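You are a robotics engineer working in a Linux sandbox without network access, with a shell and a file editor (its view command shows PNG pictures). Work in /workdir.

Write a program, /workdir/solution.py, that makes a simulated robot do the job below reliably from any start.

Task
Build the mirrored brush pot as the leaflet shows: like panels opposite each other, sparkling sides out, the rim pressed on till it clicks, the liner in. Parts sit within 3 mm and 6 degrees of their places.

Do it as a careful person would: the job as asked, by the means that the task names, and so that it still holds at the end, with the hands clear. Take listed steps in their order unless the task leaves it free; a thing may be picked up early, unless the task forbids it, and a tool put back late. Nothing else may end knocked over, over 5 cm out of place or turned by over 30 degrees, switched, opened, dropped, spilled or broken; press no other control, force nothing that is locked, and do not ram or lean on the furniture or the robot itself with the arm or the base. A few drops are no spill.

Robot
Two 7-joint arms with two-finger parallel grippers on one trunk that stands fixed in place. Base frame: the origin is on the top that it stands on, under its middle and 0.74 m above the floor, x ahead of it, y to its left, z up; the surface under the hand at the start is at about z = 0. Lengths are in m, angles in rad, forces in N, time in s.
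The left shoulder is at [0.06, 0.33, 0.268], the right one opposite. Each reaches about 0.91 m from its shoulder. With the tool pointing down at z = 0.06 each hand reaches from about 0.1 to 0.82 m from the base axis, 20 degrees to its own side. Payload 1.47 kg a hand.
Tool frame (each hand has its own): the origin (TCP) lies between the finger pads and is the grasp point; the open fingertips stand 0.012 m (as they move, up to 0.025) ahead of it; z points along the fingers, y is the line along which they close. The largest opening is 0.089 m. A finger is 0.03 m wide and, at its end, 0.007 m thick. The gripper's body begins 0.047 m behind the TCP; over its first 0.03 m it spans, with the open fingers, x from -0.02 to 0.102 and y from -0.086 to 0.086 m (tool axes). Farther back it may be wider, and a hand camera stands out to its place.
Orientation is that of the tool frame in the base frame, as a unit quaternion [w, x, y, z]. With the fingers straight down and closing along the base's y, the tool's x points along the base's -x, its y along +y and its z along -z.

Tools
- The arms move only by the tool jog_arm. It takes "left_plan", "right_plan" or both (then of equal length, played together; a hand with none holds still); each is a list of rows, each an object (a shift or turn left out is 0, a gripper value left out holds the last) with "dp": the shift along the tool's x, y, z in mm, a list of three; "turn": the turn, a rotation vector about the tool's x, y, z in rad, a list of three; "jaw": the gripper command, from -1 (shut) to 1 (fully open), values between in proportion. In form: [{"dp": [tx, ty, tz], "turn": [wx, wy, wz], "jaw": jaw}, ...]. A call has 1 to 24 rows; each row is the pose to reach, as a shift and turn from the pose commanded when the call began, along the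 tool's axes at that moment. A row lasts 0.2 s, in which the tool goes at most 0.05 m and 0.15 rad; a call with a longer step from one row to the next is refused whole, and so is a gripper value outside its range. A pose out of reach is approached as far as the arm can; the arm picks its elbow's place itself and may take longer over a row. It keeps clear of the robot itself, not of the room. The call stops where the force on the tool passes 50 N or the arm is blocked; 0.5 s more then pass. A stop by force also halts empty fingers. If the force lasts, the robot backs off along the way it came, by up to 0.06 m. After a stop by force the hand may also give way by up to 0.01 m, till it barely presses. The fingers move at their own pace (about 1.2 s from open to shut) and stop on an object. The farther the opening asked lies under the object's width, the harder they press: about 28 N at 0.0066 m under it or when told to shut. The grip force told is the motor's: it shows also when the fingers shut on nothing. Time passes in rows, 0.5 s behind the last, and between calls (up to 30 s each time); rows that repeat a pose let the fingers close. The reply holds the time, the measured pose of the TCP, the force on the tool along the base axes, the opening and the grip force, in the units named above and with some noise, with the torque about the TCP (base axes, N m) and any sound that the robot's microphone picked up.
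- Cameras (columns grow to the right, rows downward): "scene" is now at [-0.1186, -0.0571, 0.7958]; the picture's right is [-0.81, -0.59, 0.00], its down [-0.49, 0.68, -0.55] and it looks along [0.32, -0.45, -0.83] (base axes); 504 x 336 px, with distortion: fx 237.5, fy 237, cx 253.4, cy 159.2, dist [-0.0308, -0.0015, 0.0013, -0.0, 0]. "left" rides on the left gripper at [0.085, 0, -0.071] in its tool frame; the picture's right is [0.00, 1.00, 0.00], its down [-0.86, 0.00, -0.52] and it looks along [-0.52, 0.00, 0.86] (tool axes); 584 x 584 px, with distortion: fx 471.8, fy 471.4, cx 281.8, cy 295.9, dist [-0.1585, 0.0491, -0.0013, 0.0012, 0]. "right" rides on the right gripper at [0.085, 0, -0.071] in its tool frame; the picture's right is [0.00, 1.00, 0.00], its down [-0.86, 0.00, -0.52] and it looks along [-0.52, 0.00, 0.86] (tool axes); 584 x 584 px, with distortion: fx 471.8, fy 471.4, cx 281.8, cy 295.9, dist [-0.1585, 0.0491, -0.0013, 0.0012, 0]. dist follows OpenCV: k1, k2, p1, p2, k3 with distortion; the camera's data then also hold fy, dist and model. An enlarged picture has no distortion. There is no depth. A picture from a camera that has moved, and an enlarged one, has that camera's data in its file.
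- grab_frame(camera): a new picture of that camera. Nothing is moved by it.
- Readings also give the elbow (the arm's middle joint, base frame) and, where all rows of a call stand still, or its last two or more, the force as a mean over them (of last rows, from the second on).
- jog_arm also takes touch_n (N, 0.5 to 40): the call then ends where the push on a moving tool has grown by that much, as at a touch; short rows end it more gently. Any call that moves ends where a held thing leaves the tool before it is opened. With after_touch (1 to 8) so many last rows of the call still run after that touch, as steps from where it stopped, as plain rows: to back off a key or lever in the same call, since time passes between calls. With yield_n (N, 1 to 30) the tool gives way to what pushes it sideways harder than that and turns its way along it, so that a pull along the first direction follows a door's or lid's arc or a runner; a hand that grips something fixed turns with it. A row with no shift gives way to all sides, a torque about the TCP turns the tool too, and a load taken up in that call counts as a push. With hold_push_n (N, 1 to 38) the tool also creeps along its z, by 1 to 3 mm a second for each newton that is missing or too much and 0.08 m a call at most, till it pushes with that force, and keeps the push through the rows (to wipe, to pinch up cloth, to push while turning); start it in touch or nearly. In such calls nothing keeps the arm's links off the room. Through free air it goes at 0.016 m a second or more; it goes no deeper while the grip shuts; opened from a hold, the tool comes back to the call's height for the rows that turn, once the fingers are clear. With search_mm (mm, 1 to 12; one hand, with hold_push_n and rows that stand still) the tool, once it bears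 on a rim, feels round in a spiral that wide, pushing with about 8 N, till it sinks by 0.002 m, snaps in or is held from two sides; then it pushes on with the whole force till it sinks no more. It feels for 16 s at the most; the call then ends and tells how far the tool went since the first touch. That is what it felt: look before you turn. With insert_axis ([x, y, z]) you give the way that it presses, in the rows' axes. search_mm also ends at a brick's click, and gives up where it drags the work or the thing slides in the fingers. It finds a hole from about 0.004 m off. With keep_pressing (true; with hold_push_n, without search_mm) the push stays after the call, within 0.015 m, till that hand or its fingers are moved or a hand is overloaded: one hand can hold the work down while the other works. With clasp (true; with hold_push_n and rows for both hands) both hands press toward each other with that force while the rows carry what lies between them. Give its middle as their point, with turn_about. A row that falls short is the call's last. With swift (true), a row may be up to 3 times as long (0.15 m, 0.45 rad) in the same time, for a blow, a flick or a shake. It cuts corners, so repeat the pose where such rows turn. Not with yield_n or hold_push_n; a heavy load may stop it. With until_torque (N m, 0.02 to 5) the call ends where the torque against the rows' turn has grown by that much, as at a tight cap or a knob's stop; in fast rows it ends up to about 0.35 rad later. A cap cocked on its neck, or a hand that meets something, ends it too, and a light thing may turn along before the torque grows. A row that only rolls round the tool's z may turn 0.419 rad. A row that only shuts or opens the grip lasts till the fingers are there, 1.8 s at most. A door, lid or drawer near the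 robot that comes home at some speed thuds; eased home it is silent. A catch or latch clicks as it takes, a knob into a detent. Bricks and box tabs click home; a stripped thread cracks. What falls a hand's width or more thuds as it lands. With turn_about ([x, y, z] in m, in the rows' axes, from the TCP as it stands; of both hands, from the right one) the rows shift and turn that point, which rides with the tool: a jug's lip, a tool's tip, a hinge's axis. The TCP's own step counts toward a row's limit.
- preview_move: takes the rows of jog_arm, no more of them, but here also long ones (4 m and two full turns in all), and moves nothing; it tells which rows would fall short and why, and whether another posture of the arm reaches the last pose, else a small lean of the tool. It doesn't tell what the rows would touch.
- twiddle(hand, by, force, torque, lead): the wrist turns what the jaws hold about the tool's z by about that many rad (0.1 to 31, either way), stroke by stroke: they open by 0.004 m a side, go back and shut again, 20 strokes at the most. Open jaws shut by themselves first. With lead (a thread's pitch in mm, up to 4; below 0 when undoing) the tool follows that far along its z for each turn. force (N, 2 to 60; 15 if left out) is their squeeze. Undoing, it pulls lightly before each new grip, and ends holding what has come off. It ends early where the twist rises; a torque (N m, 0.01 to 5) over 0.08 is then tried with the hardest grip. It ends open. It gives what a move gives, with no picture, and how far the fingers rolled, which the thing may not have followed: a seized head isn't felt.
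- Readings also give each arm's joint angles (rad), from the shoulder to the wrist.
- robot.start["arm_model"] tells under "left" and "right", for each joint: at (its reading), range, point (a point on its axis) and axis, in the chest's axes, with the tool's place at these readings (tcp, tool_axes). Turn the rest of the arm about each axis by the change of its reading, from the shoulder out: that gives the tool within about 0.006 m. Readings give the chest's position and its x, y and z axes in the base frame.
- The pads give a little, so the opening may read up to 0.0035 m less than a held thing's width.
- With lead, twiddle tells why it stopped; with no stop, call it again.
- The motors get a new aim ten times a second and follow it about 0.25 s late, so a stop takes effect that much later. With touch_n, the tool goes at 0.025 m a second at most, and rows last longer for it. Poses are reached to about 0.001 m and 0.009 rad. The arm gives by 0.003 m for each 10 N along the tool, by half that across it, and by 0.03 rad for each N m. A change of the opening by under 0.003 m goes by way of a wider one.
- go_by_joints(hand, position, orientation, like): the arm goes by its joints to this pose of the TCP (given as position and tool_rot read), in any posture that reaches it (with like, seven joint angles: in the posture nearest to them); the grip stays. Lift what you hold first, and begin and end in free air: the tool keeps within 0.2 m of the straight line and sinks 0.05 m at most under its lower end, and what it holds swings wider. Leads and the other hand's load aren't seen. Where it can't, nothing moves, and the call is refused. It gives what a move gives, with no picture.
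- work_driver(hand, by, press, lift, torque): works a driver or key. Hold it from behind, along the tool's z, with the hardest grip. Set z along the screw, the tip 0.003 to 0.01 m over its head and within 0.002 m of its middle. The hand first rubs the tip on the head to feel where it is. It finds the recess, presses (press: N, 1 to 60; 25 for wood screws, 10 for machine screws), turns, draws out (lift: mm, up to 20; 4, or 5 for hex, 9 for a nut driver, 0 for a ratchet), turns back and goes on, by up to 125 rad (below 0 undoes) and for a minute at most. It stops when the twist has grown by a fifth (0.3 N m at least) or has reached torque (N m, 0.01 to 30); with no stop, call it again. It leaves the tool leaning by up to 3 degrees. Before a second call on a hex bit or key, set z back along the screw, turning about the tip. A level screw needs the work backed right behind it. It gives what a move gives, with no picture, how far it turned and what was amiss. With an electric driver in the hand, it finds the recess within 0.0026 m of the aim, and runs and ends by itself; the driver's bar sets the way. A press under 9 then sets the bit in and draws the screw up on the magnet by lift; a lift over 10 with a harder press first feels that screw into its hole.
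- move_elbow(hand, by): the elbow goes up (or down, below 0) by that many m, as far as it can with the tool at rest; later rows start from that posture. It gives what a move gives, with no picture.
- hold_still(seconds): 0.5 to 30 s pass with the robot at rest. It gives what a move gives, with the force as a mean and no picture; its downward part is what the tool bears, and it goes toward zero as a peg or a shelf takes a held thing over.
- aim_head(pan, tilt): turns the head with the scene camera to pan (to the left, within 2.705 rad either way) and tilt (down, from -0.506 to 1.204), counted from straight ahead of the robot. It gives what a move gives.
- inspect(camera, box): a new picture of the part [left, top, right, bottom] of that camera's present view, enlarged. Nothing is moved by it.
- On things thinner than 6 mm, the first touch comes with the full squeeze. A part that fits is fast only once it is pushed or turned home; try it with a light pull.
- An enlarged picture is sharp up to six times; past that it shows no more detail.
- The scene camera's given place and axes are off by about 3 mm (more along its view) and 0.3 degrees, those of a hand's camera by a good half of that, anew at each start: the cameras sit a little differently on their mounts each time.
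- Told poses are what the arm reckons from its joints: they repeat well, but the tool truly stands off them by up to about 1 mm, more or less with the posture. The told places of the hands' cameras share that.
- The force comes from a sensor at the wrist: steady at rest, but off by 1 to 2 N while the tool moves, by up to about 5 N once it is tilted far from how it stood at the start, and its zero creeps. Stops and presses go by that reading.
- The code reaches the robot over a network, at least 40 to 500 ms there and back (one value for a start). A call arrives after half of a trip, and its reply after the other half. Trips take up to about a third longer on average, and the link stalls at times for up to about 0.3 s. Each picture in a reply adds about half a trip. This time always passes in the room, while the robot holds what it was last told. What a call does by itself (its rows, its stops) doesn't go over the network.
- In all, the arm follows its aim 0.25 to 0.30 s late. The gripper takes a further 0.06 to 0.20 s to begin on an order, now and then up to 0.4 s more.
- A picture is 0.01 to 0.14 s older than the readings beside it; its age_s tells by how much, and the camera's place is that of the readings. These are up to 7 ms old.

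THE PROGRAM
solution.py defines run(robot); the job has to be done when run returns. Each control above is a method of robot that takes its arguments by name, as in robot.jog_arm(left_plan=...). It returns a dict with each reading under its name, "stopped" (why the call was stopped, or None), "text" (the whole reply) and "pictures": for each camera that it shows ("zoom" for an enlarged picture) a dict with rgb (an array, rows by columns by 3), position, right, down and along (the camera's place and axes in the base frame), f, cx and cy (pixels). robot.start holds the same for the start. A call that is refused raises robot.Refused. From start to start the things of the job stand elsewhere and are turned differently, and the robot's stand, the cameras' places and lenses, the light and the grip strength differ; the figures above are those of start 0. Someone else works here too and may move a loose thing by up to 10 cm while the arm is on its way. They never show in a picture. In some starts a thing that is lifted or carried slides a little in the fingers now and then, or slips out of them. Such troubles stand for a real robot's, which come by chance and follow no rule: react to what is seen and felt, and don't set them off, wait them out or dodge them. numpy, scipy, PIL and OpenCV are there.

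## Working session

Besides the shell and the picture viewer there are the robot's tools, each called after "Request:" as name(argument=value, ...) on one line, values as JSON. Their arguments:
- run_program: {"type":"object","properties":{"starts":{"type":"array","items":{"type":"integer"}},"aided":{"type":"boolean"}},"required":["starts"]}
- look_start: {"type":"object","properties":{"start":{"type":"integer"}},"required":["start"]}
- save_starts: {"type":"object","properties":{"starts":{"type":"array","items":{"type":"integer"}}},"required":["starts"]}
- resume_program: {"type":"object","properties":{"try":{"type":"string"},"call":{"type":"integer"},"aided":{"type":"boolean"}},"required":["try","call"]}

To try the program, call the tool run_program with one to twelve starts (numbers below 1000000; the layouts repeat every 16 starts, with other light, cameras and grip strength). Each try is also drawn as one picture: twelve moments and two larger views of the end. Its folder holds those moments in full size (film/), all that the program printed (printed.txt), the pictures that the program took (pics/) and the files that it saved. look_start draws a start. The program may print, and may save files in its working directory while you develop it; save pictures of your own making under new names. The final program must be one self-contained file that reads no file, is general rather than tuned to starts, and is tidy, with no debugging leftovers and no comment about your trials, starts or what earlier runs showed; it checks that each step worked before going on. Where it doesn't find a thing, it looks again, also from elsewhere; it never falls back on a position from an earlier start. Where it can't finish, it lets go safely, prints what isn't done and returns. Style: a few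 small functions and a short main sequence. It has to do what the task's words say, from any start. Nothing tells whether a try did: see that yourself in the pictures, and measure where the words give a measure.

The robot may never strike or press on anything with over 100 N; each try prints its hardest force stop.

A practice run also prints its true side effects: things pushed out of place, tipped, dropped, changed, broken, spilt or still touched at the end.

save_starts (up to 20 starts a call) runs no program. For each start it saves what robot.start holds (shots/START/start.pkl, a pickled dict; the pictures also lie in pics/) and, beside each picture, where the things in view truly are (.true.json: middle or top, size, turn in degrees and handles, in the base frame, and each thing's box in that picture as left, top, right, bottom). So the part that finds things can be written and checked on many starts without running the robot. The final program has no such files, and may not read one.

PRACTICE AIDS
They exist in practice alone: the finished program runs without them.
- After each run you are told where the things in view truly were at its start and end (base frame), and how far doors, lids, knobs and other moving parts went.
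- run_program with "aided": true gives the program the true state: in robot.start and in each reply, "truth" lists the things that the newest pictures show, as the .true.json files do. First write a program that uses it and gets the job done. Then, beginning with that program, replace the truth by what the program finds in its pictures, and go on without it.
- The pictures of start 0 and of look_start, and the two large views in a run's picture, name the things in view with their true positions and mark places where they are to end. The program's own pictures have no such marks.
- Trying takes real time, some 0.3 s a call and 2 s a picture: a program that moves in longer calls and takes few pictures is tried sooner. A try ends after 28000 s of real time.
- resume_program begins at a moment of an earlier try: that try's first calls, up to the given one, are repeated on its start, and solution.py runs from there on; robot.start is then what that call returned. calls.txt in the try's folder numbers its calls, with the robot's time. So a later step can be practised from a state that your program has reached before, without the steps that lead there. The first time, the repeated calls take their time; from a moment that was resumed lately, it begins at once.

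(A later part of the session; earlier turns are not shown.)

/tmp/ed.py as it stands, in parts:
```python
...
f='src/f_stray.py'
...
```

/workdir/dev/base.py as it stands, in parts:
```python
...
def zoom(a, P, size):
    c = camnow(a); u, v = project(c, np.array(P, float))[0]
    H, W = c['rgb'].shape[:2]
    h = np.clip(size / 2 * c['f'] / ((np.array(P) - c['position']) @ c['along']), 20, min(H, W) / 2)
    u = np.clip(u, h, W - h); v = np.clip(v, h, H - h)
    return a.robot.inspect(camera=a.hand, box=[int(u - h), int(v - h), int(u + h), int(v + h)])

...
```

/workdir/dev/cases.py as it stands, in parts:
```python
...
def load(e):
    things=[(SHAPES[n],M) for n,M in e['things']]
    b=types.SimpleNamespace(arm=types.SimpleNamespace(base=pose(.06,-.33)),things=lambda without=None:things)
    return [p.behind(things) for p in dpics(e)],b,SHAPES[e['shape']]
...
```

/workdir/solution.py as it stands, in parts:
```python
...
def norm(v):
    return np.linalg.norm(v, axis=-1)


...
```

View /tmp/ends.png

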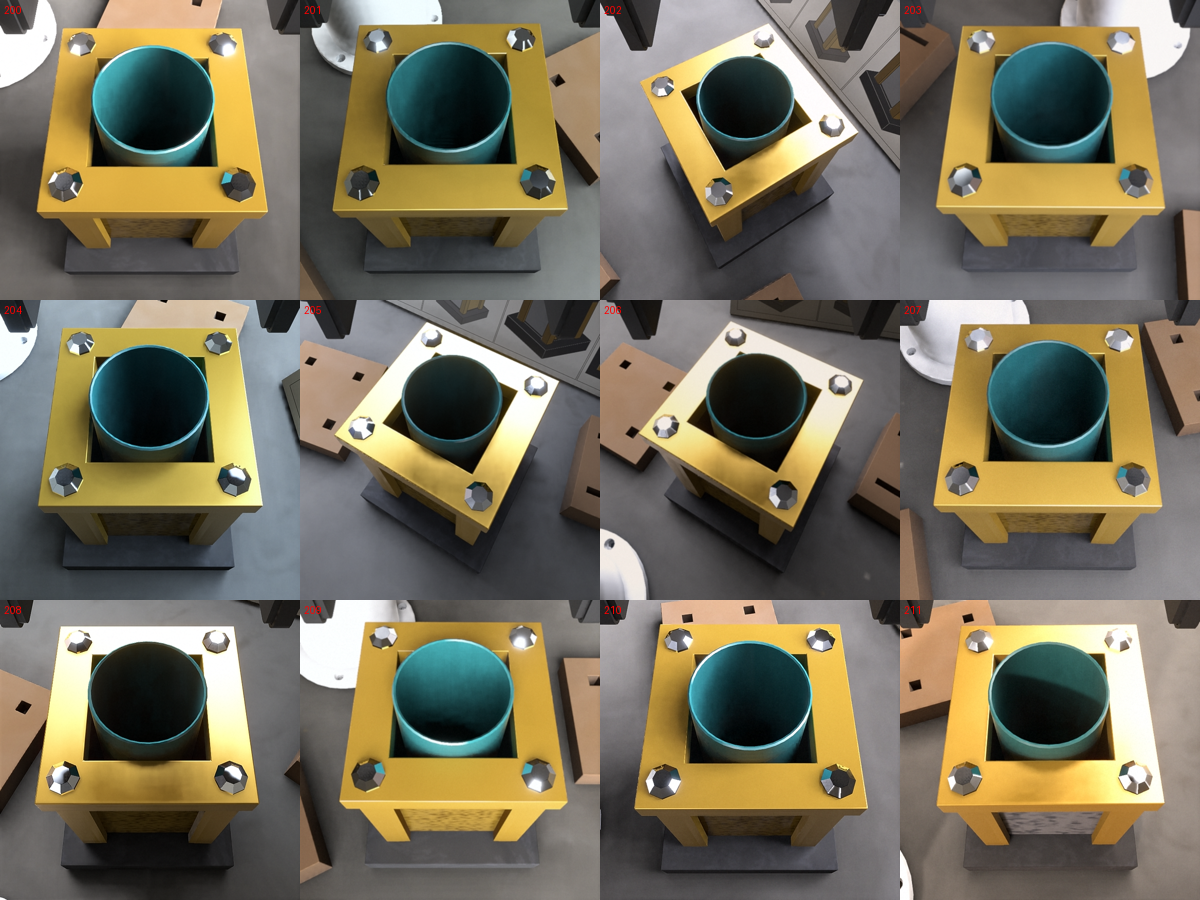

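View /workdir/runs/052_start203/film.png

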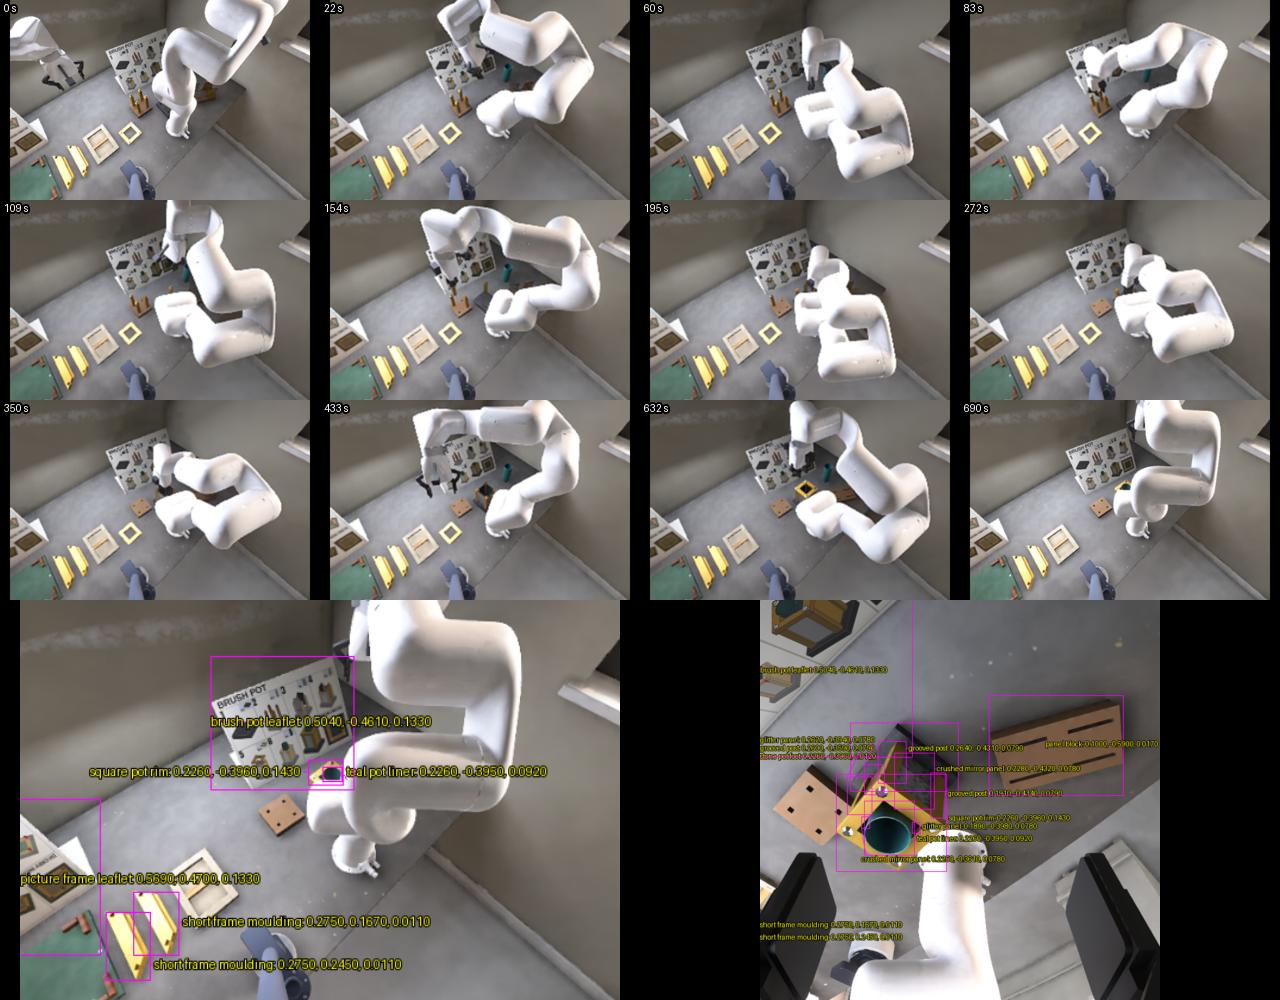

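```bash
cd /workdir && python3 - <<'EOF'
import glob, json, numpy as np
from PIL import Image, ImageDraw
rims={200:(0.201,-0.155),202:(0.06,-0.206),203:(0.208,-0.107),204:(0.147,-0.155),208:(0.082,-0.177),210:(0.111,-0.137),211:(0.147,-0.009),201:(0.206,-0.071)}
s=300; W=Image.new('RGB',(s*4,s*2))
for k,(n,rim) in enumerate(rims.items()):
    fs=sorted(glob.glob('runs/052_start%d/pics/*zoom.png'%n),key=lambda f:int(f.split('/')[-1].split('_')[0]))
    def near(f):
        d=json.load(open(f[:-3]+'json')); p,a=np.array(d['position']),np.array(d['along'])
        return p[2]<0.2 and np.linalg.norm((p-a*p[2]/a[2])[:2]-rim)<0.07
    i=next(i for i,f in enumerate(fs) if i>45 and near(f))
    im=Image.open(fs[i-2]).resize((s,s)).rotate(180); ImageDraw.Draw(im).text((4,4),str(n),fill=(255,0,0))
    W.paste(im,(s*(k%4),s*(k//4)))
W.save('/tmp/walls.png')
EOF
cmp solution.py runs/052_start211/solution.py && echo same
```

```text
same
```

View /tmp/walls.png

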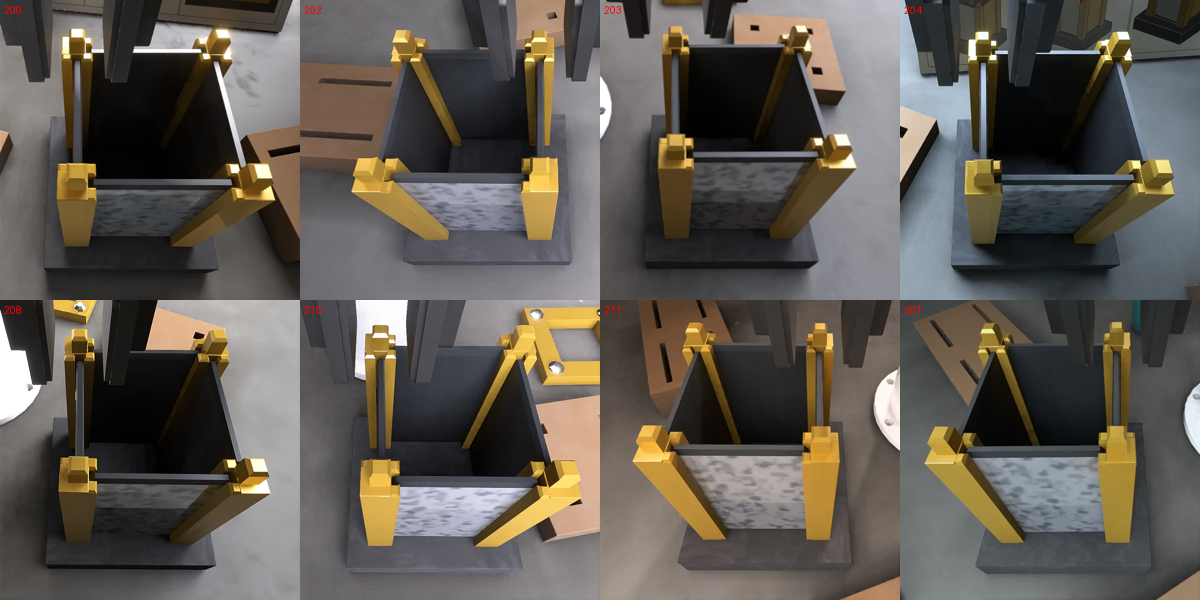

